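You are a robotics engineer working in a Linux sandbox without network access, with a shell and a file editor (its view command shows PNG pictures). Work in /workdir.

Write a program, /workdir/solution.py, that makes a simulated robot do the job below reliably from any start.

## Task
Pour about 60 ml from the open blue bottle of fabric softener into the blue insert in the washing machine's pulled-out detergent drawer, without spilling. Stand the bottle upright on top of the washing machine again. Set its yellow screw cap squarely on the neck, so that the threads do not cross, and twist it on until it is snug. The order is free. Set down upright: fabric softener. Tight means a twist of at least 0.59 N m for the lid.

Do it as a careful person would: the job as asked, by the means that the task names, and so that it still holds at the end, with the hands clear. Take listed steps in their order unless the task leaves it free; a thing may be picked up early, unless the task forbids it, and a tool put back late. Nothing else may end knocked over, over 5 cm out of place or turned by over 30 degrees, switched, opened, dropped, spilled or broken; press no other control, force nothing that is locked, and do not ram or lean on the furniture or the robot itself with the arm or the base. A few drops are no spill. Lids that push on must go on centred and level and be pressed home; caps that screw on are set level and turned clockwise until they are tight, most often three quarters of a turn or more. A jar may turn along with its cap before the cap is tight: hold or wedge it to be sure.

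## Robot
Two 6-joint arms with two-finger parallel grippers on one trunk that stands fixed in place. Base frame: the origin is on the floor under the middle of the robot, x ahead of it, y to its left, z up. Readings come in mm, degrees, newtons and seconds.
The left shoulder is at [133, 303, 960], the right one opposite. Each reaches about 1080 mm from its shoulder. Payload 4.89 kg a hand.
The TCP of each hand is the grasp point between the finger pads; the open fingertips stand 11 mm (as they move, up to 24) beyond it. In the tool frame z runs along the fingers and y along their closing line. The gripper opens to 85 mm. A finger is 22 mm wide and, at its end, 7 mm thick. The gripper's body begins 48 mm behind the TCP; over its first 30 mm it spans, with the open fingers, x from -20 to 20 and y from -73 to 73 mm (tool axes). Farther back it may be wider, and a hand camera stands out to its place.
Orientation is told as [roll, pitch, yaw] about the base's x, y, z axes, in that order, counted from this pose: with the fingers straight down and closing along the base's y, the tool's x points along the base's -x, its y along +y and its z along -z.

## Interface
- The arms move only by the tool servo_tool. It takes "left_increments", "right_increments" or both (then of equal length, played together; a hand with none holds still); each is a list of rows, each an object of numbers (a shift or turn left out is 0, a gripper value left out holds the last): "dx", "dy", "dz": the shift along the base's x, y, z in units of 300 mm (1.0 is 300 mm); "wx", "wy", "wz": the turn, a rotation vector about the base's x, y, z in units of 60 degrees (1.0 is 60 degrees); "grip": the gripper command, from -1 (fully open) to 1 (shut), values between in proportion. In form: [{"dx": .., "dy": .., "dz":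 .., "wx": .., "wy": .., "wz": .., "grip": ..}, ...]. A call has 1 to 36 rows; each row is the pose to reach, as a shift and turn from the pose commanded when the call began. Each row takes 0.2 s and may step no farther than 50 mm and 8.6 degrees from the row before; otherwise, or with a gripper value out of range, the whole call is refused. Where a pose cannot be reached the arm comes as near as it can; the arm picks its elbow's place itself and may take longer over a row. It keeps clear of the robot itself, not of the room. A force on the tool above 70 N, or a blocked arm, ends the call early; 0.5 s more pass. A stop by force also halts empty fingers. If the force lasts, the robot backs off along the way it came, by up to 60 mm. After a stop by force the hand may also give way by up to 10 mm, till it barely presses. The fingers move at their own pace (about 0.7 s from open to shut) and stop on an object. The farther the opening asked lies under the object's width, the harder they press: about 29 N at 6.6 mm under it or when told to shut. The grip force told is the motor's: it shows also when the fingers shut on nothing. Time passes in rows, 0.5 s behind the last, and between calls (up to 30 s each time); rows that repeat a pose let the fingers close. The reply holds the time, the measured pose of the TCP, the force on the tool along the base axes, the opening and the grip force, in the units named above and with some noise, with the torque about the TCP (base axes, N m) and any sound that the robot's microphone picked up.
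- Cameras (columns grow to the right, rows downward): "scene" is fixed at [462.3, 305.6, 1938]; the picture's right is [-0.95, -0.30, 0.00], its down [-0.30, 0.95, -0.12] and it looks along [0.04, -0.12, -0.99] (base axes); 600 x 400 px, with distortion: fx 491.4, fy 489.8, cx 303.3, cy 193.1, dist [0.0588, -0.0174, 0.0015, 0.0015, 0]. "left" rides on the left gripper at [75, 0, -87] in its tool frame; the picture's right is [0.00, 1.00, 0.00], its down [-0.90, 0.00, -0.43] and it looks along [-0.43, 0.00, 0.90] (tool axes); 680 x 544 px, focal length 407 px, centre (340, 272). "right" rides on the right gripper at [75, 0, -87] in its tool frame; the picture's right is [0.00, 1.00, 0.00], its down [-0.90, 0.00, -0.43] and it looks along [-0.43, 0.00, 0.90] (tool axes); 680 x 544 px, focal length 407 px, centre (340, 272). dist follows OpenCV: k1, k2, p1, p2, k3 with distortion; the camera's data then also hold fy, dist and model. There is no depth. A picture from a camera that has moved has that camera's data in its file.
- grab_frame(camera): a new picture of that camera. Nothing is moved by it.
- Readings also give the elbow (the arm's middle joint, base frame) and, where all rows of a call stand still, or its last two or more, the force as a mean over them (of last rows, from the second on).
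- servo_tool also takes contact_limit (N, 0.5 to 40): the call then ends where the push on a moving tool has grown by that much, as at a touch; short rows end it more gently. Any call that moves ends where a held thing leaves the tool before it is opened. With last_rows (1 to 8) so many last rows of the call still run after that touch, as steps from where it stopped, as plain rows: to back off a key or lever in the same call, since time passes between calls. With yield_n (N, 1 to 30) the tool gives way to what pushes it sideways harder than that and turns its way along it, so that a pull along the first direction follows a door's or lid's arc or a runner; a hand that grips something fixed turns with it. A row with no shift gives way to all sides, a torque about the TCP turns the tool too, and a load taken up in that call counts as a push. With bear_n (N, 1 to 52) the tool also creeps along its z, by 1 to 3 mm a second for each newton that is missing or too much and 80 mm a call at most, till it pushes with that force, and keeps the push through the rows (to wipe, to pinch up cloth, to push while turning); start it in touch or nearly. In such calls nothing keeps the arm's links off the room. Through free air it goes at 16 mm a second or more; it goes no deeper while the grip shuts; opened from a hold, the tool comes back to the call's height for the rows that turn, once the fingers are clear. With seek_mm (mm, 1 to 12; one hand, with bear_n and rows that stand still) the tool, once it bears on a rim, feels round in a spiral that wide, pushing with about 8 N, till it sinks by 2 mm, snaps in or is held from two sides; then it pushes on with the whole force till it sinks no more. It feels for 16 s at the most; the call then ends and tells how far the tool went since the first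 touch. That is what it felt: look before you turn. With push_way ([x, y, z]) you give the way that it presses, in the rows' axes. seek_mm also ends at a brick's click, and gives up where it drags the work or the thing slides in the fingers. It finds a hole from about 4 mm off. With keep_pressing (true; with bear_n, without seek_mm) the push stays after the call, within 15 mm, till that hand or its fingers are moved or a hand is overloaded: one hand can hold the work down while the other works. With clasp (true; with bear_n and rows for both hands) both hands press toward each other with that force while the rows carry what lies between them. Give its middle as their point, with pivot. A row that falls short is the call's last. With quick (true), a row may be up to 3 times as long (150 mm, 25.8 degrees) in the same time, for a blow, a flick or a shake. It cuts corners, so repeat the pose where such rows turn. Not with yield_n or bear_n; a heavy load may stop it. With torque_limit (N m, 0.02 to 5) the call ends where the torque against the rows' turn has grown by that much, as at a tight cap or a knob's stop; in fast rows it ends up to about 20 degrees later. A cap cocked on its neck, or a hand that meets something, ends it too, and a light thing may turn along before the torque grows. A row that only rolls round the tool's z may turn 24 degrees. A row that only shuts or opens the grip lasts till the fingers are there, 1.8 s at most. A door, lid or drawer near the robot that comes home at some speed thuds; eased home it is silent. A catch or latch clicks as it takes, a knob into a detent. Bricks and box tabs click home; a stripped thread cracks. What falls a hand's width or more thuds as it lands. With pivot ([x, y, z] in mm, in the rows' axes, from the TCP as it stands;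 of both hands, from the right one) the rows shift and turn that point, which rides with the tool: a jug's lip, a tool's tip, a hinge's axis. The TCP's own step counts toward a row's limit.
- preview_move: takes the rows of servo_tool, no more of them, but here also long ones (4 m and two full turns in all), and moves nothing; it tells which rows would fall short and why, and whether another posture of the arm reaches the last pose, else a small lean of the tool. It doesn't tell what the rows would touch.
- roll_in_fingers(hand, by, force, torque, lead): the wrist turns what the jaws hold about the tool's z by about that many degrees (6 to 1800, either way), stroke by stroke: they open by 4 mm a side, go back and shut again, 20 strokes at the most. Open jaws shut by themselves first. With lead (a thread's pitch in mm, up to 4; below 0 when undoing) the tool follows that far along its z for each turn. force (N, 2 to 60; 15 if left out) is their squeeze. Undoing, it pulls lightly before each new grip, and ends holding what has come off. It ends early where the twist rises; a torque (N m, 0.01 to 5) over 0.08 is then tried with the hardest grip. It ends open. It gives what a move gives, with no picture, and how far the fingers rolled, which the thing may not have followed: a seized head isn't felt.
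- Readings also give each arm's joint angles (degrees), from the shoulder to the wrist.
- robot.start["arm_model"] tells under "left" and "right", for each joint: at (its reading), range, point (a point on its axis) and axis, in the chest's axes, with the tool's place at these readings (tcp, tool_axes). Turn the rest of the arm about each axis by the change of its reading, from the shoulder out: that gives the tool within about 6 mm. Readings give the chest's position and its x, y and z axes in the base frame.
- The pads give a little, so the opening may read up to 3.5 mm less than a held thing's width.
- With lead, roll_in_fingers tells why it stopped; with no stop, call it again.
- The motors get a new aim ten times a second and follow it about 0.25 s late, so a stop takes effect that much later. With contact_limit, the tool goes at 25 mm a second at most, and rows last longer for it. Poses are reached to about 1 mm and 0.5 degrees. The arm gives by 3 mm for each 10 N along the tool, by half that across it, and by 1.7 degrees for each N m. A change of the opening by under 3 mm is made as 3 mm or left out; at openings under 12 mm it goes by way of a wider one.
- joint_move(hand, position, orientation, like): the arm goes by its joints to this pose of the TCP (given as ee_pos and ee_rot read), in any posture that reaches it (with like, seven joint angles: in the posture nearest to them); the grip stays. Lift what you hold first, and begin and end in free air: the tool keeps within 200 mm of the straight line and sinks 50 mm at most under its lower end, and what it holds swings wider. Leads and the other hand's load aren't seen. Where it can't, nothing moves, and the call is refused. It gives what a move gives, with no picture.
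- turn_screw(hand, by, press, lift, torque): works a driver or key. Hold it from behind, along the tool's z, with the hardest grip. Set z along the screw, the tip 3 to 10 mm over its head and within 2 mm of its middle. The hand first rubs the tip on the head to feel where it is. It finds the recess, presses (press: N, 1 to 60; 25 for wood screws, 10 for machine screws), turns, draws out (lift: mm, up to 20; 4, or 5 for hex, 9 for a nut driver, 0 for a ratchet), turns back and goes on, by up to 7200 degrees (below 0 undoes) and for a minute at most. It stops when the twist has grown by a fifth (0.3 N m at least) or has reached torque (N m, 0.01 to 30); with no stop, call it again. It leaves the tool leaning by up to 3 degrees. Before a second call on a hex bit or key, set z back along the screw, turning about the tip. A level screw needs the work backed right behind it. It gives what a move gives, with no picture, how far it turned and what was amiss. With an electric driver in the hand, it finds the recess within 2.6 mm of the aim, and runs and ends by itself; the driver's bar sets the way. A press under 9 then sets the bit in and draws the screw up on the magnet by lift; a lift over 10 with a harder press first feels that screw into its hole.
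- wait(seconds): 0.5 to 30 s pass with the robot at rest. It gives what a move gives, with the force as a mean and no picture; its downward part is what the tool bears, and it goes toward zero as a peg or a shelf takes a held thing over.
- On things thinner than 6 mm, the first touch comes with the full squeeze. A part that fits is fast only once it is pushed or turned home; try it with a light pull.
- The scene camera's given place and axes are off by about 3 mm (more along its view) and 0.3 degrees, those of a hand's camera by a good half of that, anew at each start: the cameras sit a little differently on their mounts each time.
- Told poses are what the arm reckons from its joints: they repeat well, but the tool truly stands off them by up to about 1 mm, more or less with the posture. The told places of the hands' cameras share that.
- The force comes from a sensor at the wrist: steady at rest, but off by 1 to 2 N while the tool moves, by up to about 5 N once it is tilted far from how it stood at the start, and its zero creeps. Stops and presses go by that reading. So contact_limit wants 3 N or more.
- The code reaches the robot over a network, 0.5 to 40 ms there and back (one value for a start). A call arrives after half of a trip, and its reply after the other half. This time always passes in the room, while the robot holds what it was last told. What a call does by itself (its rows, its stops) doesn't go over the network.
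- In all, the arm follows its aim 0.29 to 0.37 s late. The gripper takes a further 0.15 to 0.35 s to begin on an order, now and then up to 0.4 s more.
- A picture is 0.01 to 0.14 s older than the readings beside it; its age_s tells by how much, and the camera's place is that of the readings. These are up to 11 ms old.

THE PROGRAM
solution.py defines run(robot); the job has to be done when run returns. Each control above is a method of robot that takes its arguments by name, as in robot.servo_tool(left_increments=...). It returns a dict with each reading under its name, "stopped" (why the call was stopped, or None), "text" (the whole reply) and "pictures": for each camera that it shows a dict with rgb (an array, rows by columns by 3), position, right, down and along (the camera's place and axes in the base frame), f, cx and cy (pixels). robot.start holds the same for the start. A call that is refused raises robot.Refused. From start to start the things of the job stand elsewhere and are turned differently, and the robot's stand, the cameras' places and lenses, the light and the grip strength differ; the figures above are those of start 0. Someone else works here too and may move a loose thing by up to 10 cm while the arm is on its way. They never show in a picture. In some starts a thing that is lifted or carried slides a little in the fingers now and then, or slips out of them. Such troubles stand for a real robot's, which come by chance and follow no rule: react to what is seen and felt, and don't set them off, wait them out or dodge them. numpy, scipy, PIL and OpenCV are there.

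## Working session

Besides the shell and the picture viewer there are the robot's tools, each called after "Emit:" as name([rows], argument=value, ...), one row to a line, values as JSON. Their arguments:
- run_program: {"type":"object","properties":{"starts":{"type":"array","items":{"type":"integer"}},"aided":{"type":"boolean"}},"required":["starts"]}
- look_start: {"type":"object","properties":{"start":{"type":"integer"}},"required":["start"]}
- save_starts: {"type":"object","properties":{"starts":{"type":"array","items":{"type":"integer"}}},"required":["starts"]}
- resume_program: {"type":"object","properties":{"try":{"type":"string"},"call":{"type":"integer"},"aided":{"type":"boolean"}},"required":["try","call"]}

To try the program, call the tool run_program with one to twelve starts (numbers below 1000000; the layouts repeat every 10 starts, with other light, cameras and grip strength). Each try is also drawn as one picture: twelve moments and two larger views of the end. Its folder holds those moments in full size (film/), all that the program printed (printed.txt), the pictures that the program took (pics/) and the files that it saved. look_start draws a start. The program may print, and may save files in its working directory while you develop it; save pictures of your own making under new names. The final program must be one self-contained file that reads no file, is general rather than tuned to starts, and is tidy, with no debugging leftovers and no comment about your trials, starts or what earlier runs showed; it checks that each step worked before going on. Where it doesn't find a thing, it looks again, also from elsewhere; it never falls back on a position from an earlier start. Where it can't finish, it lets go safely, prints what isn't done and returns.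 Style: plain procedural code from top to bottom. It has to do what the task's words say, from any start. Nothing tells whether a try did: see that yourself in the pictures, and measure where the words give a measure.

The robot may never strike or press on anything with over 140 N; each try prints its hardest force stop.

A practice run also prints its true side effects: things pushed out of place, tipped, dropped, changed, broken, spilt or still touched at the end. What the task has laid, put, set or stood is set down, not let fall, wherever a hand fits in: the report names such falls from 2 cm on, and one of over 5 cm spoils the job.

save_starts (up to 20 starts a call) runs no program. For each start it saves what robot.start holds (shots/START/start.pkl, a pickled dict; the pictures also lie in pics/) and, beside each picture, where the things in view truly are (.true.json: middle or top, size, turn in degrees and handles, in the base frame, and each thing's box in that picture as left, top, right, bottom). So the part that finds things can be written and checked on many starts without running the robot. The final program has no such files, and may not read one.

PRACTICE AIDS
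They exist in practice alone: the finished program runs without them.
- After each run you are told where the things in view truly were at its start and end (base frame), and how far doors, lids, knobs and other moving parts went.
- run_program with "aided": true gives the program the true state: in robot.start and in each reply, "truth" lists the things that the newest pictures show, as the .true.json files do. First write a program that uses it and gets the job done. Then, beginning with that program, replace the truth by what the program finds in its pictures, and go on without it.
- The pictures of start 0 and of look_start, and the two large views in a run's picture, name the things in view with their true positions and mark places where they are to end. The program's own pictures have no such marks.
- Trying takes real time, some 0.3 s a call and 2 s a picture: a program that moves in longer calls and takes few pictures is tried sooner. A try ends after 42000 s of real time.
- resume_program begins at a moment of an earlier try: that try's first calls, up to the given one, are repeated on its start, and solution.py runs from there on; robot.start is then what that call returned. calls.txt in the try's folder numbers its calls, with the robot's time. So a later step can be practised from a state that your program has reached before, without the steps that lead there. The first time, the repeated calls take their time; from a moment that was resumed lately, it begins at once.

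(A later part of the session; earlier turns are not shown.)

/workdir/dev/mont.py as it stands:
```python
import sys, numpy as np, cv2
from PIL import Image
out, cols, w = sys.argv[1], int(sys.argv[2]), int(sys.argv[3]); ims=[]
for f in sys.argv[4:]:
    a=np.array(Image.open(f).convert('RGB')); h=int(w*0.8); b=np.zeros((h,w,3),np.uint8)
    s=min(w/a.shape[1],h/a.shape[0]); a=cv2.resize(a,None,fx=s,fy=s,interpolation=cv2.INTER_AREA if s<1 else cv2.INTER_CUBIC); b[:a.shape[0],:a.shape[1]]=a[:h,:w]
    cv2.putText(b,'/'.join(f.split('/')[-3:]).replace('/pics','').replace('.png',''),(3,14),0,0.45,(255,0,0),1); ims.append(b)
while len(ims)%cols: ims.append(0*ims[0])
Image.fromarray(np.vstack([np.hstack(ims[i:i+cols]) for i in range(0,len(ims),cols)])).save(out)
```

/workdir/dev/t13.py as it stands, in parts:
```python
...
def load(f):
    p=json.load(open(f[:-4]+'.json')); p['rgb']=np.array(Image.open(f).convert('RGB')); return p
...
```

```bash
cd /workdir; cut -c1-230 runs/026_start26/printed.txt | head -150; ls runs/026_start26 runs/026_start26/pics | head -120
```

```text
   0.0 survey  -> None {'insert': '<[499.9  16.1 741. ] yaw 61>', 'bottle': '<[553.9 223.7 850. ] yaw -8>', 'cap': '<[842.3 214.8 868. ] yaw 0>', 'soap': '<[924.7 409.7 850. ] yaw 46>'}
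   0.0 choose_pour  -> right yaw 58 side 1 wrist -1 aim [499.9  16.1] lip 868 
   6.3 has_stayed ['left', 'bottle'] -> True <[557.5 229.7 850. ] yaw 173> share 0.84 
   9.1 has_stayed ['left', 'bottle'] -> True <[559.  230.1 850. ] yaw -4> share 0.72 
  14.3 set_grip ['left'] -> 42.500 32.6
  24.1   servo left {'contact_limit': 4} p [542.6, 231.5, 1104.6] F [1.0, 0.3, -3.5] gap 42.5 | stopped in row 15 (left hand): the force on the tool changed by as much as was asked; the commanded pose now l
  25.5 set_grip ['left'] -> 85.300 
  27.7 move_over_top ['bottle'] -> True 
  31.2 has_stayed ['left', 'bottle'] -> True <[541.5 233.6 850. ] yaw 61> share 0.84 
  40.8 has_stayed ['left', 'bottle'] -> True <[541.5 233.6 850. ] yaw 61> share 0.84 
  42.8 has_stayed ['left', 'bottle'] -> True <[541.3 233.5 850. ] yaw 61> share 0.84 
  47.1 set_grip ['right'] -> 60.800 32.3
  47.1 take_bottle  -> None 
  63.7 carry_bottle  -> True 
  71.4 weigh  -> 532.538 tilt 0.1 tare 73 gap 60.8
  77.4 aim_at_insert  -> None <[500.9  17.  741. ] yaw 66> share 0.88
  77.4 check_hold  -> None share 0.81 lip error [-1.7  0.3  2.1]
  98.6 weigh  -> 530.484 tilt 68.1 tare 73 gap 60.8
 106.0 follow_stream  -> 0.000 tilt 87.89 poured 1.1
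 111.1 follow_stream  -> 0.000 tilt 88.49 poured -4.1
 116.2 follow_stream  -> 0.000 tilt 88.89 poured 2.5
 121.2 follow_stream  -> 0.000 tilt 89.49 poured -0.7
 126.2 follow_stream  -> 0.000 tilt 89.89 poured 4.0
 131.3 follow_stream  -> 0.000 tilt 90.39 poured 16.4
 137.2 follow_stream  -> 0.000 tilt 90.79 poured 15.8
 142.2 follow_stream  -> 0.000 tilt 91.39 poured 5.7
 147.2 follow_stream  -> 0.000 tilt 91.79 poured 2.6
 152.3 follow_stream  -> 0.000 tilt 92.28 poured 4.5
 157.3 follow_stream  -> 0.000 tilt 92.69 poured 5.8
 162.4 follow_stream  -> 0.000 tilt 93.59 poured 5.0
 164.9 follow_stream  -> 56.122 tilt 94.28 poured 107.7
 166.2 trickle  -> 93.783 poured 113.7
 188.6 weigh  -> 396.334 tilt 67.9 tare 73 gap 60.8
 188.6 pour_into_insert  -> None 
 217.4 carry_bottle  -> True 
 221.7   servo right {'contact_limit': 4} p [620.8, 260.9, 960.2] F [1.1, -1.2, -1.0] gap 60.8 | stopped in row 18 (right hand): the force on the tool changed by as much as was asked; the commanded pose now 
 222.9 set_grip ['right'] -> 85.300 
 222.9 stand_bottle  -> None 
 226.0 set_grip ['right'] -> 60.800 32.4
 232.1 has_stayed ['left', 'cap'] -> True <[845.3 220.2 868. ] yaw 0> share 0.59 
 233.8 has_stayed ['left', 'cap'] -> False <[845.3 220.2 868. ] yaw 0> share 0.56 
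 236.4 has_stayed ['left', 'cap'] -> True <[846.  220.2 868. ] yaw 0> share 0.56 
 238.1 has_stayed ['left', 'cap'] -> True <[845.9 219.8 868. ] yaw 0> share 0.56 
 243.1 set_grip ['left'] -> 49.700 32.7
 245.3 cap_in_hand  -> <[844.6 218.7 998.9] yaw 0> share 0.62 
 245.3 take_cap  -> <[844.6 218.7 998.9] yaw 0> 
 248.8 cap_in_hand  -> <[ 656.2  263.4 1167.2] yaw -0> share 0.72 
 256.5   servo left {'bear_n': 8} p [625.9, 274.3, 1141.4] F [-0.53, -0.18, 7.84] gap 49.7 | 
 256.5 cap_in_hand  -> <[ 623.8  273.6 1138.4] yaw 0> share 0.72 
 271.8   servo left {'bear_n': 8, 'seek_mm': 4} p [622.2, 273.7, 1114.0] F [-0.58, -0.78, 6.31] gap 49.7 | the left tool went since the first touch: [-3.8, -0.9, -27.5] / stopped in row 18 (left hand): it sank and bears again, or 
 271.8 cap_in_hand  -> <[ 620.5  272.9 1111.2] yaw -1> share 0.72 
 271.8 seat_cap  -> False mouth [ 624.5  273.9 1087. ]
 276.2 cap_in_hand  -> <[ 657.1  263.5 1166.8] yaw -0> share 0.75 
 283.9   servo left {'bear_n': 8} p [625.1, 274.8, 1141.8] F [-0.43, -0.7, 7.99] gap 49.7 | 
 283.9 cap_in_hand  -> <[ 623.2  274.  1139.1] yaw 0> share 0.72 
 300.9   servo left {'bear_n': 8, 'seek_mm': 6} p [621.3, 274.4, 1113.8] F [-0.37, -0.83, 6.37] gap 49.7 | the left tool went since the first touch: [-3.8, -0.4, -27.8] / stopped in row 18 (left hand): it sank and bears again, or 
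 300.9 cap_in_hand  -> <[ 620.2  274.  1111.1] yaw -2> share 0.72 
 300.9 seat_cap  -> False mouth [ 624.7  275.5 1087. ]
 305.4 cap_in_hand  -> <[ 656.4  263.3 1167.5] yaw 0> share 0.50 
 313.0   servo left {'bear_n': 8} p [624.8, 276.9, 1141.6] F [0.33, -0.21, 8.02] gap 49.7 | 
 313.0 cap_in_hand  -> <[ 625.6  278.6 1134.6] yaw 0> share 0.62 
 329.9   servo left {'bear_n': 8, 'seek_mm': 8} p [629.7, 276.5, 1141.8] F [-0.73, -1.03, 7.6] gap 49.7 | the left tool went since the first touch: [4.8, -0.4, 0.3]
 329.9 cap_in_hand  -> <[ 628.4  275.9 1137.8] yaw -3> share 0.72 
 329.9 seat_cap  -> False mouth [ 624.2  276.3 1087. ]
 332.9 cap_in_hand  -> <[ 656.4  262.8 1167. ] yaw -0> share 0.62 
 340.6   servo left {'bear_n': 8} p [625.5, 277.1, 1141.7] F [0.45, 0.31, 7.73] gap 49.7 | 
 340.6 cap_in_hand  -> <[ 623.4  276.  1139. ] yaw 0> share 0.72 
 357.5   servo left {'bear_n': 8, 'seek_mm': 10} p [628.5, 281.3, 1142.7] F [-0.5, -0.82, 7.6] gap 49.7 | the left tool went since the first touch: [3.2, 4.2, 1.1]
 357.5 cap_in_hand  -> <[ 626.6  280.5 1139.8] yaw -2> share 0.75 
 357.5 seat_cap  -> False mouth [ 624.7  276.4 1087. ]
A step failed: the cap does not take the thread.
 367.1   servo left {'contact_limit': 4} p [848.3, 220.9, 878.6] F [0.2, -0.1, -0.1] gap 49.7 | stopped in row 11 (left hand): the force on the tool changed by as much as was asked; the commanded pose now l
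 368.3   servo left {'contact_limit': 4} p [848.2, 220.8, 878.6] F [0.0, -0.1, 0.4] gap 49.7 | stopped in row 3 (left hand): the force on the tool changed by as much as was asked; the commanded pose now li
 369.5   servo left {'contact_limit': 4} p [848.1, 220.8, 878.6] F [0.0, 0.2, 0.6] gap 49.7 | stopped in row 3 (left hand): the force on the tool changed by as much as was asked; the commanded pose now li
 369.5 put_back ['left'] -> None 
 371.1 set_grip ['left'] -> 85.300 
 374.8 set_grip ['right'] -> 85.300 
 377.0 survey  -> None {'insert': '<[500.9  17.  741. ] yaw 66>', 'bottle': '<[620.3 259.7 850. ] yaw 46>', 'cap': '<[844.7 217.  868. ] yaw 0>', 'soap': '<[929.4 412.7 850. ] yaw -5>'}
 378.3 has_stayed ['left', 'cap'] -> True <[848.6 222.2 874.2] yaw 2 axis [-1. -0. -0.]> share 0.66 
 381.7 has_stayed ['left', 'cap'] -> True <[848.  222.  874.2] yaw 5 axis [-1.  -0.1 -0. ]> share 0.56 
 386.8 set_grip ['left'] -> 49.700 31.7
 394.0   servo left {'contact_limit': 4} p [850.9, 187.0, 885.0] F [0.0, 0.6, -0.4] gap 49.7 | stopped in row 16 (left hand): the force on the tool changed by as much as was asked; the commanded pose now l
 395.4 set_grip ['left'] -> 85.300 
 397.7 move_over_top ['cap'] -> True 
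 399.7 has_stayed ['left', 'cap'] -> True <[853.1 189.2 868. ] yaw 0> share 0.59 
 402.9 has_stayed ['left', 'bottle'] -> True <[625.2 270.2 850. ] yaw 61> share 0.78 
 403.8 has_stayed ['left', 'bottle'] -> True <[625.4 270.2 850. ] yaw 61> share 0.78 
 405.7 has_stayed ['left', 'bottle'] -> True <[625.2 270.2 850. ] yaw 61> share 0.78 
 410.1 set_grip ['right'] -> 60.800 32.2
 410.1 take_bottle  -> None 
 412.6 carry_bottle  -> True 
 417.2   servo right {'contact_limit': 4} p [617.9, 256.6, 960.1] F [1.2, -1.7, -0.4] gap 60.8 | stopped in row 20 (right hand): the force on the tool changed by as much as was asked; the commanded pose now 
 418.4 set_grip ['right'] -> 85.300 
 418.4 stand_bottle  -> None 
 421.3 set_grip ['right'] -> 61.200 31.7
 424.3 has_stayed ['left', 'cap'] -> True <[849.5 190.6 868. ] yaw 0> share 0.56 
 426.2 has_stayed ['left', 'cap'] -> True <[849.9 190.4 874.2] yaw 2 axis [-1. -0. -0.]> share 0.59 
 428.8 has_stayed ['left', 'cap'] -> True <[850.3 190.5 868. ] yaw 0> share 0.53 
 430.5 has_stayed ['left', 'cap'] -> True <[850.2 190.5 874.2] yaw 2 axis [-1. -0. -0.]> share 0.56 
 433.1 has_stayed ['left', 'cap'] -> False <[850.2 190.5 874.2] yaw 2 axis [-1. -0. -0.]> share 0.50 
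 433.1 find ['cap'] -> True 
 434.2 has_stayed ['left', 'cap'] -> False <[846.6 186.  868. ] yaw 0> share 0.59 
 434.2 find ['cap'] -> True 
 435.2 has_stayed ['left', 'cap'] -> False <[846.7 186.1 868. ] yaw 0> share 0.50 
 435.2 find ['cap'] -> True 
 436.3 has_stayed ['left', 'cap'] -> False <[846.7 186.1 868. ] yaw 0> share 0.62 
 436.3 find ['cap'] -> True 
 437.4 has_stayed ['left', 'cap'] -> False <[846.7 186.1 868. ] yaw 0> share 0.56 
 437.4 find ['cap'] -> True 
 437.4 take_cap FAILED Trouble('cannot find the cap on the machine')
A step failed: cannot find the cap on the machine.
 438.5 set_grip ['left'] -> 85.300 
 439.8 set_grip ['right'] -> 85.300 
 442.0 survey  -> None {'insert': '<[500.9  17.  741. ] yaw 66>', 'bottle': '<[618.5 255.5 850. ] yaw 47>', 'cap': '<[846.6 186.1 868. ] yaw 0>', 'soap': '<[928.6 411.9 850. ] yaw -5>'}
 443.3 has_stayed ['left', 'cap'] -> True <[853.5 189.1 868. ] yaw 0> share 0.59 
 446.4 has_stayed ['left', 'bottle'] -> True <[623.4 265.7 850. ] yaw 59> share 0.78 
 447.3 has_stayed ['left', 'bottle'] -> True <[623.5 265.7 850. ] yaw 59> share 0.78 
 449.2 has_stayed ['left', 'bottle'] -> True <[623.5 265.7 850. ] yaw 59> share 0.78 
 453.6 set_grip ['right'] -> 60.800 31.9
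 453.6 take_bottle  -> None 
 456.1 carry_bottle  -> True 
 460.7   servo right {'contact_limit': 4} p [618.0, 257.1, 960.2] F [1.1, -1.7, 0.2] gap 60.8 | stopped in row 20 (right hand): the force on the tool changed by as much as was asked; the commanded pose now 
 462.1 set_grip ['right'] -> 85.300 
 462.1 stand_bottle  -> None 
 465.0 set_grip ['right'] -> 60.800 32.0
 468.1 has_stayed ['left', 'cap'] -> False <[853.5 189.1 868. ] yaw 0> share 0.50 
 468.1 find ['cap'] -> True 
 469.2 has_stayed ['left', 'cap'] -> True <[850.7 190.4 868. ] yaw 0> share 0.59 
 471.0 has_stayed ['left', 'cap'] -> True <[849.8 190.4 874.2] yaw 2 axis [-1. -0. -0.]> share 0.59 
 473.6 has_stayed ['left', 'cap'] -> True <[850.1 190.7 868. ] yaw 0> share 0.56 
 475.3 has_stayed ['left', 'cap'] -> True <[850.  190.8 874.2] yaw 4 axis [-1.  -0.1 -0. ]> share 0.59 
 477.9 has_stayed ['left', 'cap'] -> False <[850.  190.8 874.2] yaw 4 axis [-1.  -0.1 -0. ]> share 0.56 
 477.9 find ['cap'] -> True 
 479.0 has_stayed ['left', 'cap'] -> True <[850.2 190.3 868. ] yaw 0> share 0.50 
 480.7 has_stayed ['left', 'cap'] -> True <[849.9 190.3 874.2] yaw 2 axis [-1. -0. -0.]> share 0.59 
 483.3 has_stayed ['left', 'cap'] -> True <[852.7 189.  868. ] yaw 0> share 0.56 
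 485.0 has_stayed ['left', 'cap'] -> True <[850.4 190.2 874.2] yaw 3 axis [-1.  -0.1 -0. ]> share 0.56 
 486.7 take_cap FAILED Trouble('cannot get a grip on the cap')
A step failed: cannot get a grip on the cap.
 487.5 set_grip ['left'] -> 85.300 
 489.0 set_grip ['right'] -> 85.300 
 491.2 survey  -> None {'insert': '<[500.9  17.  741. ] yaw 66>', 'bottle': '<[618.2 257.1 850. ] yaw 46>', 'cap': '<[846.5 186.  868. ] yaw 0>', 'soap': '<[929.4 412.6 850. ] yaw -5>'}
 492.4 has_stayed ['left', 'cap'] -> True <[850.6 189.8 874.2] yaw 2 axis [-1. -0. -0.]> share 0.62 
 496.0 has_stayed ['left', 'cap'] -> True <[850.  189.4 874.2] yaw 15 axis [-1.  -0.3 -0. ]> share 0.62 
 501.0 set_grip ['left'] -> 49.700 32.9
 508.2   servo left {'contact_limit': 4} p [850.7, 186.7, 884.1] F [0.4, 0.4, 0.5] gap 49.7 | stopped in row 16 (left hand): the force on the tool changed by as much as was asked; the commanded pose now l
 509.4 set_grip ['left'] -> 85.300 
 511.6 move_over_top ['cap'] -> True 
 513.7 has_stayed ['left', 'cap'] -> True <[853.2 188.7 868. ] yaw 0> share 0.50 
 516.8 has_stayed ['left', 'bottle'] -> True <[623.1 266.8 850. ] yaw 58> share 0.78 
runs/026_start26:
calls.txt
film
film.png
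pics
printed.txt
rolls.json
solution.py

runs/026_start26/pics:
000_left.json
000_left.png
000_right.json
000_right.png
000_scene.json
000_scene.png
003_left.json
003_left.png
006_left.json
006_left.png
017_left.json
017_left.png
022_left.json
022_left.png
025_left.json
025_left.png
048_left.json
048_left.png
049_left.json
049_left.png
050_scene.json
050_scene.png
173_left.json
173_left.png
198_left.json
198_left.png
200_left.json
200_left.png
203_left.json
203_left.png
205_left.json
205_left.png
210_left.json
210_left.png
212_left.json
212_left.png
216_left.json
216_left.png
219_left.json
219_left.png
222_left.json
222_left.png
226_left.json
226_left.png
229_left.json
229_left.png
232_left.json
232_left.png
236_left.json
236_left.png
239_left.json
239_left.png
242_left.json
242_left.png
246_left.json
246_left.png
249_left.json
249_left.png
261_scene.json
261_scene.png
262_right.json
262_right.png
263_left.json
263_left.png
265_left.json
265_left.png
268_left.json
268_left.png
277_left.json
277_left.png
279_left.json
279_left.png
281_left.json
281_left.png
283_left.json
283_left.png
286_left.json
286_left.png
295_left.json
295_left.png
297_left.json
297_left.png
300_left.json
300_left.png
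302_left.json
302_left.png
305_left.json
305_left.png
306_scene.json
306_scene.png
307_left.json
307_left.png
309_left.json
309_left.png
310_scene.json
310_scene.png
311_left.json
311_left.png
313_left.json
313_left.png
314_scene.json
314_scene.png
315_left.json
315_left.png
317_left.json
317_left.png
318_scene.json
318_scene.png
319_left.json
319_left.png
```

View /workdir/runs/026_start26/film.png

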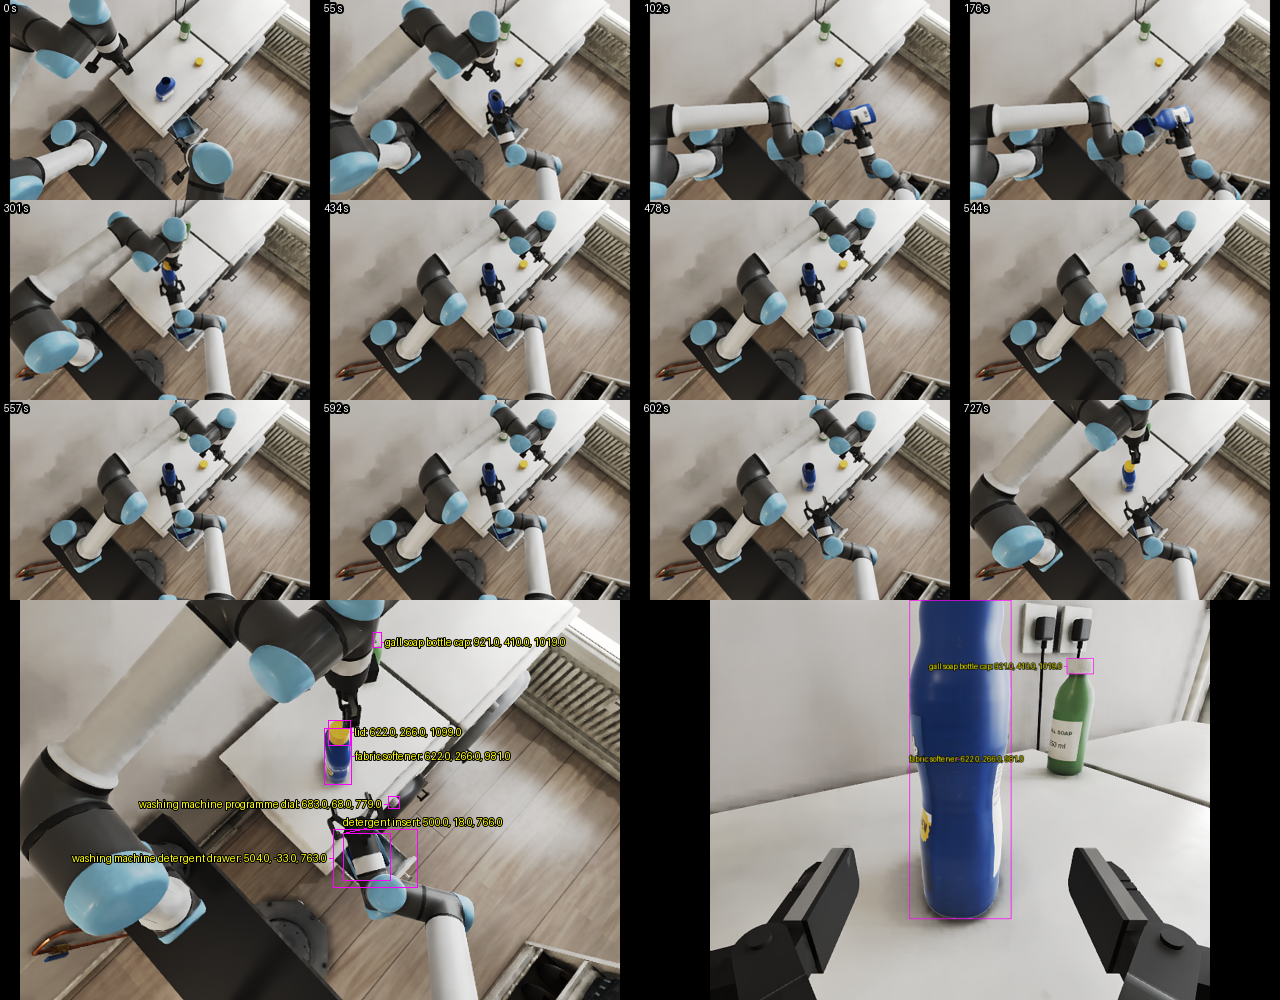

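```bash
cd /workdir; python -c "
import json
for r in json.load(open('runs/026_start26/rolls.json')): print('%.1f %s tilt %.2f F %.1f load %.1f gap %.1f'%tuple(r))
"; sed -n 45,180p runs/026_start26/calls.txt | cut -c1-150 | awk 'NR<12 || NR>100'
```

```text
102.7 [0.0] tilt 87.89 F -563.3 load 524.7 gap 60.8
103.5 [0.0] tilt 87.89 F -567.3 load 524.8 gap 60.8
104.4 [0.0] tilt 87.89 F -568.4 load 534.3 gap 60.8
105.2 [0.0] tilt 87.89 F -571.4 load 515.5 gap 60.8
106.0 [0.0] tilt 87.89 F -573.5 load 518.9 gap 60.8
106.9 [0.5] tilt 88.49 F 0.0 load 523.5 gap 60.8
107.7 [0.0] tilt 88.49 F -557.1 load 530.4 gap 60.8
108.6 [0.0] tilt 88.49 F -562.2 load 526.9 gap 60.8
109.4 [0.0] tilt 88.49 F -557.1 load 529.5 gap 60.8
110.3 [0.0] tilt 88.49 F -563.3 load 531.5 gap 60.8
111.1 [0.0] tilt 88.49 F -561.2 load 526.9 gap 60.8
112.0 [0.5] tilt 88.89 F 0.0 load 523.7 gap 60.8
112.8 [0.0] tilt 88.89 F -561.2 load 515.4 gap 60.8
113.6 [0.0] tilt 88.89 F -561.2 load 520.2 gap 60.8
114.5 [0.0] tilt 88.89 F -558.2 load 523.7 gap 60.8
115.3 [0.0] tilt 88.89 F -559.2 load 527.4 gap 60.8
116.2 [0.0] tilt 88.89 F -559.2 load 533.2 gap 60.8
117.0 [0.5] tilt 89.49 F 0.0 load 537.1 gap 60.8
117.8 [0.0] tilt 89.49 F -512.2 load 540.6 gap 60.8
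118.7 [0.0] tilt 89.49 F -514.3 load 534.7 gap 60.8
119.5 [0.0] tilt 89.49 F -517.3 load 531.1 gap 60.8
120.3 [0.0] tilt 89.49 F -517.3 load 531.2 gap 60.8
121.2 [0.0] tilt 89.49 F -515.3 load 534.6 gap 60.8
122.0 [0.5] tilt 89.89 F 0.0 load 517.7 gap 60.8
122.9 [0.0] tilt 89.89 F -533.7 load 523.6 gap 60.8
123.7 [0.0] tilt 89.89 F -534.7 load 526.0 gap 60.8
124.5 [0.0] tilt 89.89 F -531.6 load 516.4 gap 60.8
125.4 [0.0] tilt 89.89 F -534.7 load 520.0 gap 60.8
126.2 [0.0] tilt 89.89 F -532.7 load 526.0 gap 60.8
127.1 [0.5] tilt 90.39 F 0.0 load 521.9 gap 60.8
127.9 [0.0] tilt 90.39 F -538.8 load 531.4 gap 60.8
128.8 [0.0] tilt 90.39 F -533.7 load 525.4 gap 60.8
129.6 [0.0] tilt 90.39 F -533.7 load 527.8 gap 60.8
130.4 [0.0] tilt 90.39 F -527.6 load 527.7 gap 60.8
131.3 [0.0] tilt 90.39 F -525.5 load 521.8 gap 60.8
132.1 [0.5] tilt 90.89 F 0.0 load 528.1 gap 60.8
132.9 [0.0] tilt 90.79 F -507.1 load 528.0 gap 60.8
133.8 [0.0] tilt 90.79 F -505.1 load 527.9 gap 60.8
134.6 [0.0] tilt 90.79 F -500.0 load 518.7 gap 60.8
135.5 [0.0] tilt 90.79 F -502.0 load 518.5 gap 60.8
136.3 [0.0] tilt 90.79 F -499.0 load 528.1 gap 60.8
137.2 [0.0] tilt 90.79 F -502.0 load 518.4 gap 60.8
138.0 [0.5] tilt 91.39 F 0.0 load 534.6 gap 60.8
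138.8 [0.0] tilt 91.39 F -511.2 load 531.0 gap 60.8
139.7 [0.0] tilt 91.39 F -513.3 load 538.3 gap 60.8
140.5 [0.0] tilt 91.39 F -513.3 load 522.9 gap 60.8
141.4 [0.0] tilt 91.39 F -515.3 load 534.9 gap 60.8
142.2 [0.0] tilt 91.39 F -516.3 load 534.7 gap 60.8
143.0 [0.5] tilt 91.79 F 0.0 load 525.4 gap 60.8
143.9 [0.0] tilt 91.79 F -521.4 load 544.5 gap 60.8
144.7 [0.0] tilt 91.79 F -524.5 load 529.1 gap 60.8
145.6 [0.0] tilt 91.79 F -523.5 load 529.2 gap 60.8
146.4 [0.0] tilt 91.79 F -522.4 load 529.2 gap 60.8
147.2 [0.0] tilt 91.79 F -521.4 load 529.0 gap 60.8
148.1 [0.5] tilt 92.28 F 0.0 load 525.0 gap 60.8
148.9 [0.0] tilt 92.28 F -504.1 load 524.7 gap 60.8
149.8 [0.0] tilt 92.28 F -505.1 load 531.8 gap 60.8
150.6 [0.0] tilt 92.28 F -506.1 load 516.4 gap 60.8
151.4 [0.0] tilt 92.28 F -506.1 load 518.9 gap 60.8
152.3 [0.0] tilt 92.28 F -506.1 load 525.9 gap 60.8
153.1 [0.5] tilt 92.79 F 0.0 load 523.4 gap 60.8
154.0 [0.0] tilt 92.69 F -510.2 load 519.8 gap 60.8
154.8 [0.0] tilt 92.69 F -510.2 load 525.6 gap 60.8
155.7 [0.0] tilt 92.69 F -512.2 load 516.0 gap 60.8
156.5 [0.0] tilt 92.69 F -511.2 load 529.1 gap 60.8
157.3 [0.0] tilt 92.69 F -511.2 load 525.6 gap 60.8
158.2 [0.5] tilt 93.59 F 0.0 load 531.2 gap 60.8
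159.0 [0.0] tilt 93.59 F -491.8 load 519.5 gap 60.8
159.8 [0.0] tilt 93.59 F -489.8 load 519.5 gap 60.8
160.7 [0.0] tilt 93.59 F -491.8 load 528.9 gap 60.8
161.5 [0.0] tilt 93.59 F -492.9 load 529.0 gap 60.8
162.4 [0.0] tilt 93.59 F -493.9 load 525.4 gap 60.8
163.2 [0.5] tilt 94.18 F 0.0 load 525.6 gap 60.8
164.1 [0.0] tilt 94.28 F -464.3 load 457.8 gap 60.8
164.9 [0.0] tilt 94.28 F -419.4 load 429.5 gap 60.8
166.2 [-2.0, -4.0, -6.0] tilt 88.08 F 0.0 load 399.2 gap 60.8
45 85.7 s servo_tool
46 87.1 s servo_tool
47 88.5 s servo_tool
48 90.0 s servo_tool
49 91.4 s servo_tool
50 92.8 s servo_tool
51 94.3 s servo_tool
52 95.7 s servo_tool
53 97.2 s servo_tool
54 98.6 s servo_tool
55 101.8 s servo_tool
145 187.1 s servo_tool
146 188.6 s servo_tool
147 188.6 s grab_frame
148 194.6 s servo_tool
149 195.7 s servo_tool
150 197.0 s servo_tool
151 198.0 s servo_tool
152 199.7 s servo_tool
153 201.8 s servo_tool
154 204.1 s servo_tool
155 206.2 s servo_tool
156 207.8 s servo_tool
157 208.8 s servo_tool
158 210.0 s servo_tool
159 212.0 s servo_tool
160 214.3 s servo_tool
161 216.3 s servo_tool
162 217.4 s servo_tool
163 221.7 s servo_tool
164 222.9 s servo_tool
165 223.9 s servo_tool
166 226.0 s servo_tool
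167 232.1 s servo_tool
168 232.1 s grab_frame
169 233.8 s servo_tool
170 233.8 s grab_frame
171 235.6 s servo_tool
172 236.4 s servo_tool
173 236.4 s grab_frame
174 238.1 s servo_tool
175 238.2 s grab_frame
176 241.1 s servo_tool
177 243.1 s servo_tool
178 245.3 s servo_tool
179 245.4 s grab_frame
180 248.8 s servo_tool
```

```bash
cd /workdir; P=runs/026_start26/pics; python dev/mont.py dev/a.png 3 640 $P/048_left.png $P/049_left.png $P/173_left.png $P/198_left.png $P/200_left.png $P/212_left.png; cat dev/simdose.py
```

```text
import sys,glob,numpy as np
G={}
exec(''.join(open(f).read() for f in sorted(glob.glob('src/[a-f]_*.py'))),G)
from types import SimpleNamespace as NS
def trial(seed,verbose=False):
    r=np.random.default_rng(seed); S=NS(th=-20,cmd=0,p=0.,q=0.,on=False,t=0.,bf=0.,bt=r.normal(0,4.5),awake=0,tongue=0,hs=r.uniform(8,30),q0=r.uniform(4,7),k=r.uniform(.12,.25),stick=r.uniform(.1,.55),passes=0,on0=88.5+r.uniform(.5,4),slope=r.uniform(35,55))
    w=NS(pour=NS(holder='right'),reply={'time_s':0,'right_finger_gap':61},poured=0.,things={},tare=-430)
    def adv(dt):
        ps=[]
        for _ in range(round(dt/.05)):
            h=(S.th-S.on0)*S.slope-S.p
            if S.awake>0:
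                S.awake-=.05
                S.tongue=np.clip(S.tongue+(.05 if h>-20 else -.2),0,1)
                if not S.on and S.tongue>.9 and h>S.hs: S.on=True; S.awake=max(S.awake,r.uniform(1.3,2))
                if h<-20: S.on=False
                S.q+=((max(S.q0+S.k*h,0) if S.on else 0)-S.q)*.05/(.25 if S.on else .45); S.p+=S.q*.05
                if S.q>10.5: S.awake=max(S.awake,.2)
            else:
                if S.on: S.on=False; S.hs=r.uniform(0,15)
            S.t+=.05; ps.append(S.p)
        return np.mean(ps)
    def reply(m): w.reply={'time_s':S.t,'right_finger_gap':61,'right_mean force':[0,0,(m+S.bf+r.normal(0,1.2))*.0098]}; S.L=-(S.p+S.bt+r.normal(0,3.8))
    def roll(w,ts):
        c0=S.cmd; adv(.4)
        for t in ts:
            S.cmd=c0+t
            if abs(S.cmd-S.th)>S.stick: S.th=S.cmd-r.uniform(0,.25)*np.sign(S.cmd-S.th)*S.stick/.4; S.awake=max(S.awake,1); S.bf=.6*S.bf+r.normal(0,26); S.bt=.4*S.bt+r.normal(0,4.3)
            m=adv(.2)
        adv(.3); reply(m)
        if verbose: print('%.1f th %.2f p %.0f q %.0f est %.0f'%(S.t,S.th,S.p,S.q,w.poured),ts)
    def tilt_to(w,t,pace=4): S.cmd=t; S.th=t+r.normal(0,.15); S.awake=2; S.passes+=pace<4; S.bt=r.normal(0,4.7); reply(adv(1.))
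    tb=r.normal(0,2)
    G.update(roll_through=roll,load_on=lambda w:S.L+tb,tilt_to=tilt_to,tilt_of=lambda w:S.th,weigh=lambda w,n:-S.p+r.normal(0,5/n**.5))
    for n in ('carry_bottle','pouring_pose','go_watch','aim_at_insert','check_hold'): G[n]=lambda *a:True
    try: G['pour_into_insert'](w)
    except G['Trouble']: pass
    return S.p,S.passes,S.t
if __name__=='__main__':
    x=np.array([trial(s) for s in range(1000)]); print('mean %.1f sd %.1f'%(x[:,0].mean(),x[:,0].std()),np.percentile(x[:,0],[0,1,5,25,50,75,95,99,100]).round(),np.bincount(x[:,1].astype(int)),'t %.0f'%x[:,2].mean())
    if len(sys.argv)>1: trial(int(x[:,0].argmax()),True)
```

View /workdir/dev/a.png

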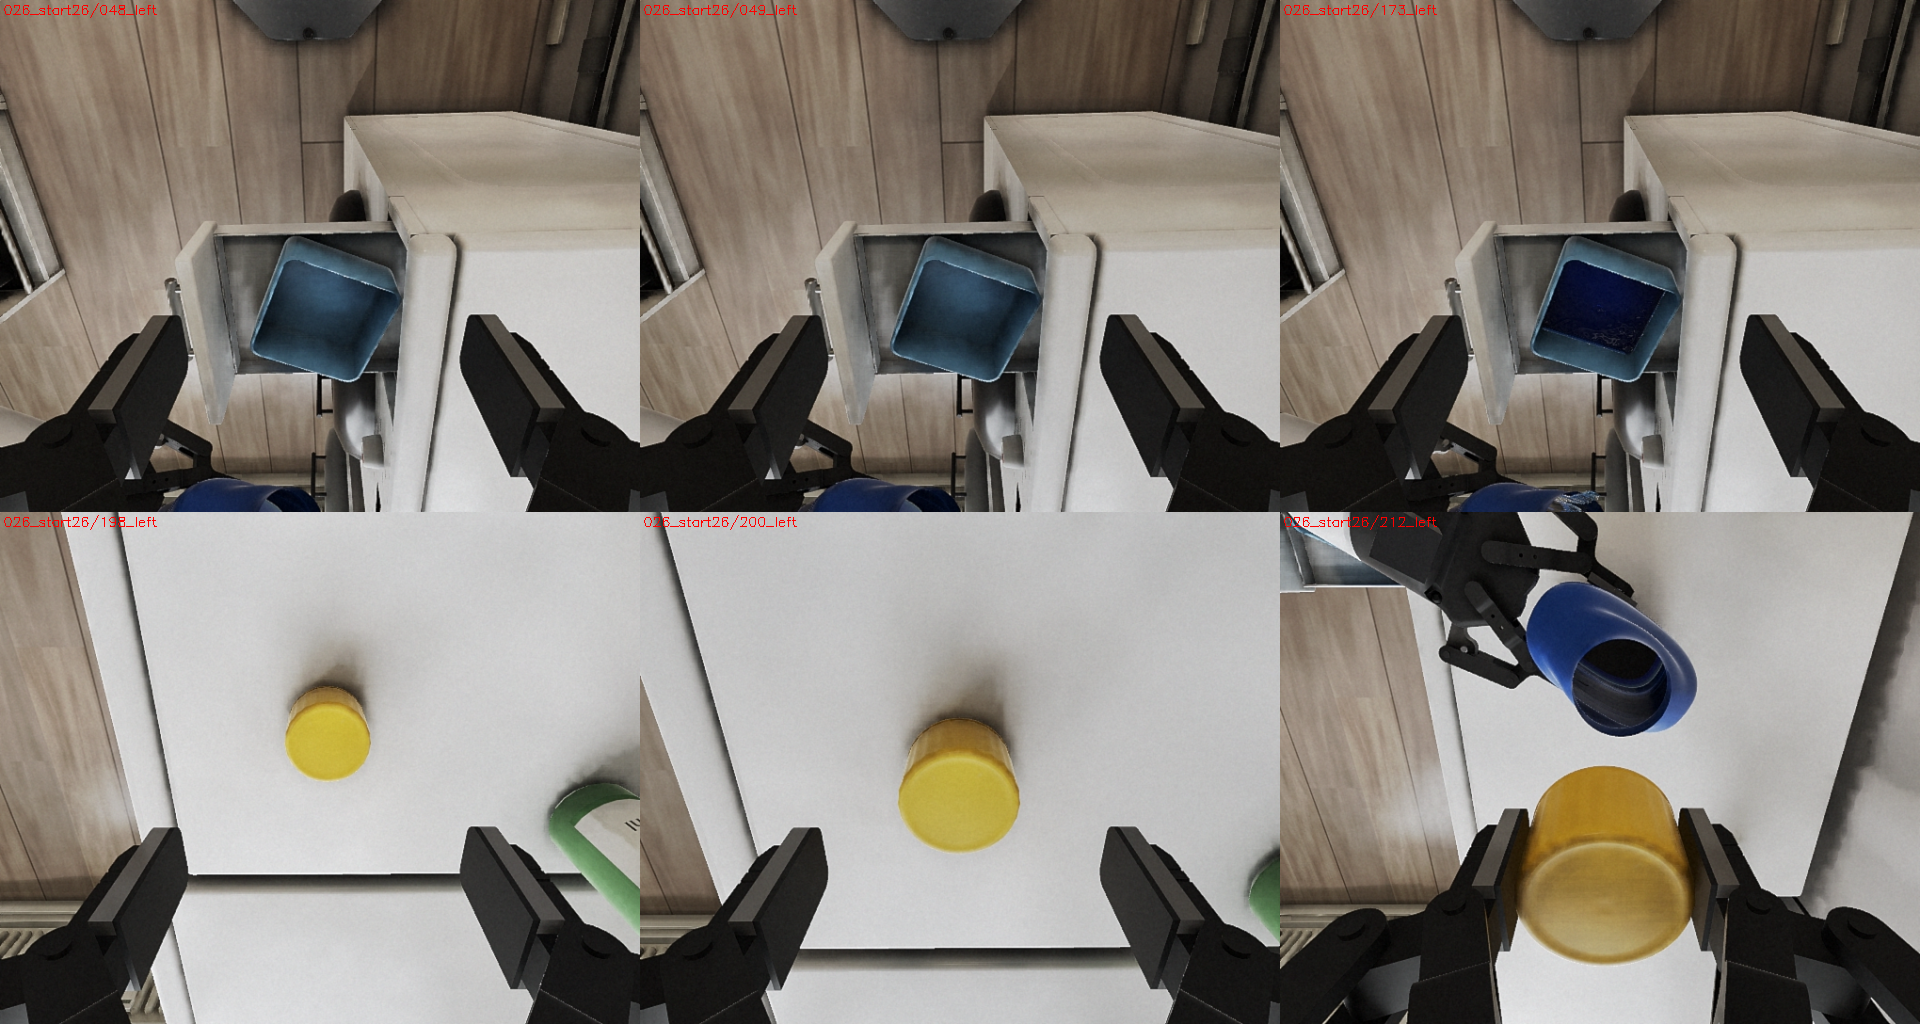

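```bash
cd /workdir; for f in dev/xlib.py dev/x3.py dev/x4.py dev/x5.py dev/x6.py dev/x7.py; do echo "=== $f"; cat $f; done; ls -la runs/01[2-7]*/ | grep -v "^total" | head -90
```

```text
=== dev/xlib.py

import json, time, pickle
LOG = []
def setup(robot, start):
    st = pickle.load(open('/workdir/shots/%d/start.pkl' % start, 'rb'))
    w = SimpleNamespace(robot=SimpleNamespace(start=st), reply=st, machine=None, things={}, capped=False)
    survey(w); w.pour = choose_pour(w); w.robot, w.reply = robot, robot.start; w.hold = SIDE_GRIP
    return w
def wt(w):
    h = w.pour.holder; z = tool_of(w, h)[:3, 2]
    return float((w.reply[h + '_torque'] + np.cross(.138 * z, w.reply[h + '_contact_force'])) @ np.cross(UP, z) / .148)
def log(w, tag):
    h = w.pour.holder
    r = w.reply; e = dict(tag=tag, t=r['time_s'], F=r.get(h + '_mean force'), f=r[h + '_contact_force'], T=r[h + '_torque'], p=r[h + '_ee_pos'], rot=r[h + '_ee_rot'], q=r[h + '_joint angles'], tilt=tilt_of(w), real=time.time(), W=wt(w), text=[l for l in r['text'].split('\n') if not l.startswith(('left_', 'right_', 'time', 'chest'))])
    LOG.append(e); json.dump(LOG, open('log.json', 'w')); return e
def still(w, tag):
    servo(w, w.pour.holder, [{}]); return log(w, tag)
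def roll(w, ds):
    z = tool_of(w, w.pour.holder)[:3, 2] * -w.pour.side
    servo(w, w.pour.holder, [dict(zip(('wx', 'wy', 'wz'), (z * d / 60).tolist())) for d in ds]); return log(w, 'roll')
def bobs(w, n, tag):
    out = []
    for k in range(n):
        servo(w, w.pour.holder, [{'dz': 5 / 300}, {}, {}, {}]); out.append(log(w, tag)['W'])
    print(tag, 'W %.3f +- %.3f' % (np.mean(out), np.std(out) / np.sqrt(n)), 'F %.3f' % np.mean([e['F'][2] for e in LOG[-n:]]))
    return np.mean(out)
=== dev/x3.py

def run(robot):
    w = setup(robot, 2); h = w.pour.holder; c = other(h)
    aim_at_insert(w); tilt_to(w, 70)
    bobs(w, 20, 'before')
    tilt_to(w, 89, 2)
    look(w, c, 'scene')
    while tilt_of(w) < 104:
        roll(w, [.5]); a = still(w, 'a'); b = still(w, 'b')
        if b['F'][2] - a['F'][2] > .05: break
    look(w, c, 'scene')
    for k in range(6):
        if b['F'][2] - a['F'][2] > .28: break
        b = still(w, 'flow'); look(w, c)
    roll(w, [-6, -12, -15]); look(w, c)
    for k in range(4): still(w, 'back'); look(w, c)
    tilt_to(w, 70)
    bobs(w, 20, 'after')
    look(w, c, 'scene')
=== dev/x4.py

def run(robot):
    w = setup(robot, 2); h = w.pour.holder; c = other(h)
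    for name, call in (('grab', lambda: robot.grab_frame(camera='scene')), ('preview', lambda: robot.preview_move(right_increments=[{}])), ('wait', lambda: robot.wait(seconds=.5))):
        for pause in (0, .1):
            out = []; t0 = time.time()
            for k in range(10):
                time.sleep(pause); r = call()
                if k == 0 and not pause: print(name, [x for x in r if not x.startswith('left')], r['text'][:300] if name == 'preview' else '')
                if h + '_torque' not in r: break
                w.reply = r; out.append((r['time_s'], round(wt(w) / .0098, 1)))
            print(name, pause, out, time.time() - t0)
=== dev/x5.py

def run(robot):
    w = setup(robot, 2); h = w.pour.holder; c = other(h)
    aim_at_insert(w); tilt_to(w, 70)
    bobs(w, 16, 'before')
    tilt_to(w, 89.7, 2.5)
    still(w, 'a'); still(w, 'b'); look(w, c)
    for step in [.3] * 9 + [.2] * 5:
        roll(w, [step]); look(w, c); a = still(w, 'a'); look(w, c)
        for k in range(8):
            b = still(w, 'b'); look(w, c)
            if b['F'][2] - a['F'][2] < .025: break
            a = b
    roll(w, [-2, -4, -6]); look(w, c)
    for k in range(2): still(w, 'back'); look(w, c)
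    tilt_to(w, 70)
    bobs(w, 16, 'after')
    look(w, c, 'scene')
=== dev/x6.py

def run(robot):
    w = setup(robot, 5); h = w.pour.holder; c = other(h)
    def truth():
        r = robot.grab_frame(camera='scene'); t = [t for t in r['truth'] if t['name'] == 'fabric softener']
        if t: print('   truth', t[0]['centre'], t[0].get('yaw'), t[0].get('tilt'), 'in tool', (np.linalg.inv(tool_of(w, h)) @ np.r_[t[0]['centre'], 1])[:3].round(1), 'tool tilt %.1f' % tilt_of(w))
    truth()
    for k in range(7):
        out = []
        for _ in range(10):
            tool = tool_of(w, h); follow(w, h, [raised(tool, 5), tool, tool, tool]); log(w, 'b')
            out.append((load_on(w), w.reply[h + '_finger_gap'], w.reply[h + '_mean force'][2] / ML, (w.reply[h + '_torque'] @ tool[:3, 2])))
        out = np.array(out); print('%.0f' % w.reply['time_s'], 'load %.1f' % out[:, 0].mean(), out[:, 0].round(), 'gap', out[:, 1], 'F %.0f' % out[:, 2].mean(), 'Tz %.3f' % out[:, 3].mean())
        truth()
=== dev/x7.py

def run(robot):
    w = setup(robot, 4); h = w.pour.holder; w.lifted = {}
    def truth():
        r = robot.grab_frame(camera='scene'); t = [t for t in r['truth'] if t['name'] == 'fabric softener']
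        if not t:
            r = robot.grab_frame(camera='right'); t = [t for t in r['truth'] if t['name'] == 'fabric softener']
        r = w.reply
        print('%.1f' % r['time_s'], r[h + '_ee_pos'], 'F', r[h + '_contact_force'], 'gap', r[h + '_finger_gap'], r[h + '_grasp_force'], r['stopped'], [l for l in r['text'].split('\n') if not l.startswith(('left', 'right', 'time', 'chest'))], end=' ')
        if t: print('truth', t[0]['centre'], t[0].get('yaw'), t[0].get('tilt'), 'in tool', (np.linalg.inv(tool_of(w, h)) @ np.r_[t[0]['centre'], 1])[:3].round(1))
    truth()
    way = way_between(w, h, -1, tool_of(w, h), pouring_pose(w.pour, 0) @ SIDE_GRIP, without(w, 'bottle'), load_of(BOTTLE_HULL, SIDE_GRIP, 10), step=22.)
    tools = tools_for(h, way)
    for a, b in ((0, 5), (5, 9), (9, 13), (13, 17), (17, 21), (21, 25), (25, 30)):
        servo(w, h, increments(tool_of(w, h), tools[a:b])); truth()
runs/012_start2/:
drwxr-xr-x  3 agent agent    4096 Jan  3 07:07 .
drwxr-xr-x 34 agent agent    4096 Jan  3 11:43 ..
-rw-r--r--  1 agent agent    1569 Jan  1  1970 calls.txt
drwxr-xr-x  2 agent agent    4096 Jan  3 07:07 film
-rw-r--r--  1 agent agent 1176928 Jan  1  1970 film.png
-rw-r--r--  1 agent agent    3550 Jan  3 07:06 printed.txt
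-rw-r--r--  1 agent agent   51239 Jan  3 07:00 solution.py

runs/013_start2/:
drwxr-xr-x  3 agent agent    4096 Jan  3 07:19 .
drwxr-xr-x 34 agent agent    4096 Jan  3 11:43 ..
-rw-r--r--  1 agent agent    4705 Jan  1  1970 calls.txt
drwxr-xr-x  2 agent agent    4096 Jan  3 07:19 film
-rw-r--r--  1 agent agent 1187195 Jan  1  1970 film.png
-rw-r--r--  1 agent agent   42196 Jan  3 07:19 log.json
-rw-r--r--  1 agent agent       0 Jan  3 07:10 printed.txt
-rw-r--r--  1 agent agent   51240 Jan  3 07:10 solution.py

runs/014_start2/:
drwxr-xr-x  4 agent agent    4096 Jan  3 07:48 .
drwxr-xr-x 34 agent agent    4096 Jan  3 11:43 ..
-rw-r--r--  1 agent agent    2361 Jan  1  1970 calls.txt
drwxr-xr-x  2 agent agent    4096 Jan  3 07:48 film
-rw-r--r--  1 agent agent 1244948 Jan  1  1970 film.png
-rw-r--r--  1 agent agent   23672 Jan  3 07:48 log.json
drwxr-xr-x  2 agent agent    4096 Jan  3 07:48 pics
-rw-r--r--  1 agent agent      65 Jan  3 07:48 printed.txt
-rw-r--r--  1 agent agent   52141 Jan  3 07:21 solution.py

runs/015_start2/:
drwxr-xr-x  4 agent agent   4096 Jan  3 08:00 .
drwxr-xr-x 34 agent agent   4096 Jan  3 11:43 ..
-rw-r--r--  1 agent agent    850 Jan  1  1970 calls.txt
drwxr-xr-x  2 agent agent   4096 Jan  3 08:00 film
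-rw-r--r--  1 agent agent 926691 Jan  1  1970 film.png
drwxr-xr-x  2 agent agent   4096 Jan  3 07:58 pics
-rw-r--r--  1 agent agent    865 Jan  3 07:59 printed.txt
-rw-r--r--  1 agent agent  55274 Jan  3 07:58 solution.py

runs/016_start2/:
drwxr-xr-x  4 agent agent    4096 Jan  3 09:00 .
drwxr-xr-x 34 agent agent    4096 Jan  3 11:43 ..
-rw-r--r--  1 agent agent    3731 Jan  1  1970 calls.txt
drwxr-xr-x  2 agent agent    4096 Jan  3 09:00 film
-rw-r--r--  1 agent agent 1153292 Jan  1  1970 film.png
-rw-r--r--  1 agent agent   30967 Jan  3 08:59 log.json
drwxr-xr-x  2 agent agent    4096 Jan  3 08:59 pics
-rw-r--r--  1 agent agent      65 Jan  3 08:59 printed.txt
-rw-r--r--  1 agent agent   55153 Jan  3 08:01 solution.py

runs/017_start2/:
drwxr-xr-x  4 agent agent    4096 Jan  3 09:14 .
drwxr-xr-x 34 agent agent    4096 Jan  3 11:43 ..
-rw-r--r--  1 agent agent    1539 Jan  1  1970 calls.txt
drwxr-xr-x  2 agent agent    4096 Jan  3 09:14 film
-rw-r--r--  1 agent agent 1431374 Jan  1  1970 film.png
drwxr-xr-x  2 agent agent    4096 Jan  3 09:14 pics
-rw-r--r--  1 agent agent    3548 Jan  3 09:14 printed.txt
-rw-r--r--  1 agent agent   61525 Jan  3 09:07 solution.py

runs/017_start3/:
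drwxr-xr-x  4 agent agent    4096 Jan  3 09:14 .
drwxr-xr-x 34 agent agent    4096 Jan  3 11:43 ..
-rw-r--r--  1 agent agent    1603 Jan  1  1970 calls.txt
drwxr-xr-x  2 agent agent    4096 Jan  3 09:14 film
-rw-r--r--  1 agent agent 1434046 Jan  1  1970 film.png
drwxr-xr-x  2 agent agent    4096 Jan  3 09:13 pics
-rw-r--r--  1 agent agent    3707 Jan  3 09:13 printed.txt
-rw-r--r--  1 agent agent   61525 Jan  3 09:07 solution.py

runs/017_start4/:
drwxr-xr-x  4 agent agent    4096 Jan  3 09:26 .
drwxr-xr-x 34 agent agent    4096 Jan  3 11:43 ..
-rw-r--r--  1 agent agent    6034 Jan  1  1970 calls.txt
drwxr-xr-x  2 agent agent    4096 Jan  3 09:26 film
-rw-r--r--  1 agent agent 1427930 Jan  1  1970 film.png
drwxr-xr-x  2 agent agent   12288 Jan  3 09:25 pics
-rw-r--r--  1 agent agent   15641 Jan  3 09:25 printed.txt
-rw-r--r--  1 agent agent   61525 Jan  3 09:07 solution.py

runs/017_start5/:
drwxr-xr-x  4 agent agent    4096 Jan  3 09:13 .
drwxr-xr-x 34 agent agent    4096 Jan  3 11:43 ..
-rw-r--r--  1 agent agent    2002 Jan  1  1970 calls.txt
drwxr-xr-x  2 agent agent    4096 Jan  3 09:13 film
-rw-r--r--  1 agent agent 1454783 Jan  1  1970 film.png
drwxr-xr-x  2 agent agent    4096 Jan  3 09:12 pics
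-rw-r--r--  1 agent agent    4721 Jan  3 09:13 printed.txt
-rw-r--r--  1 agent agent   61525 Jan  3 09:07 solution.py
```

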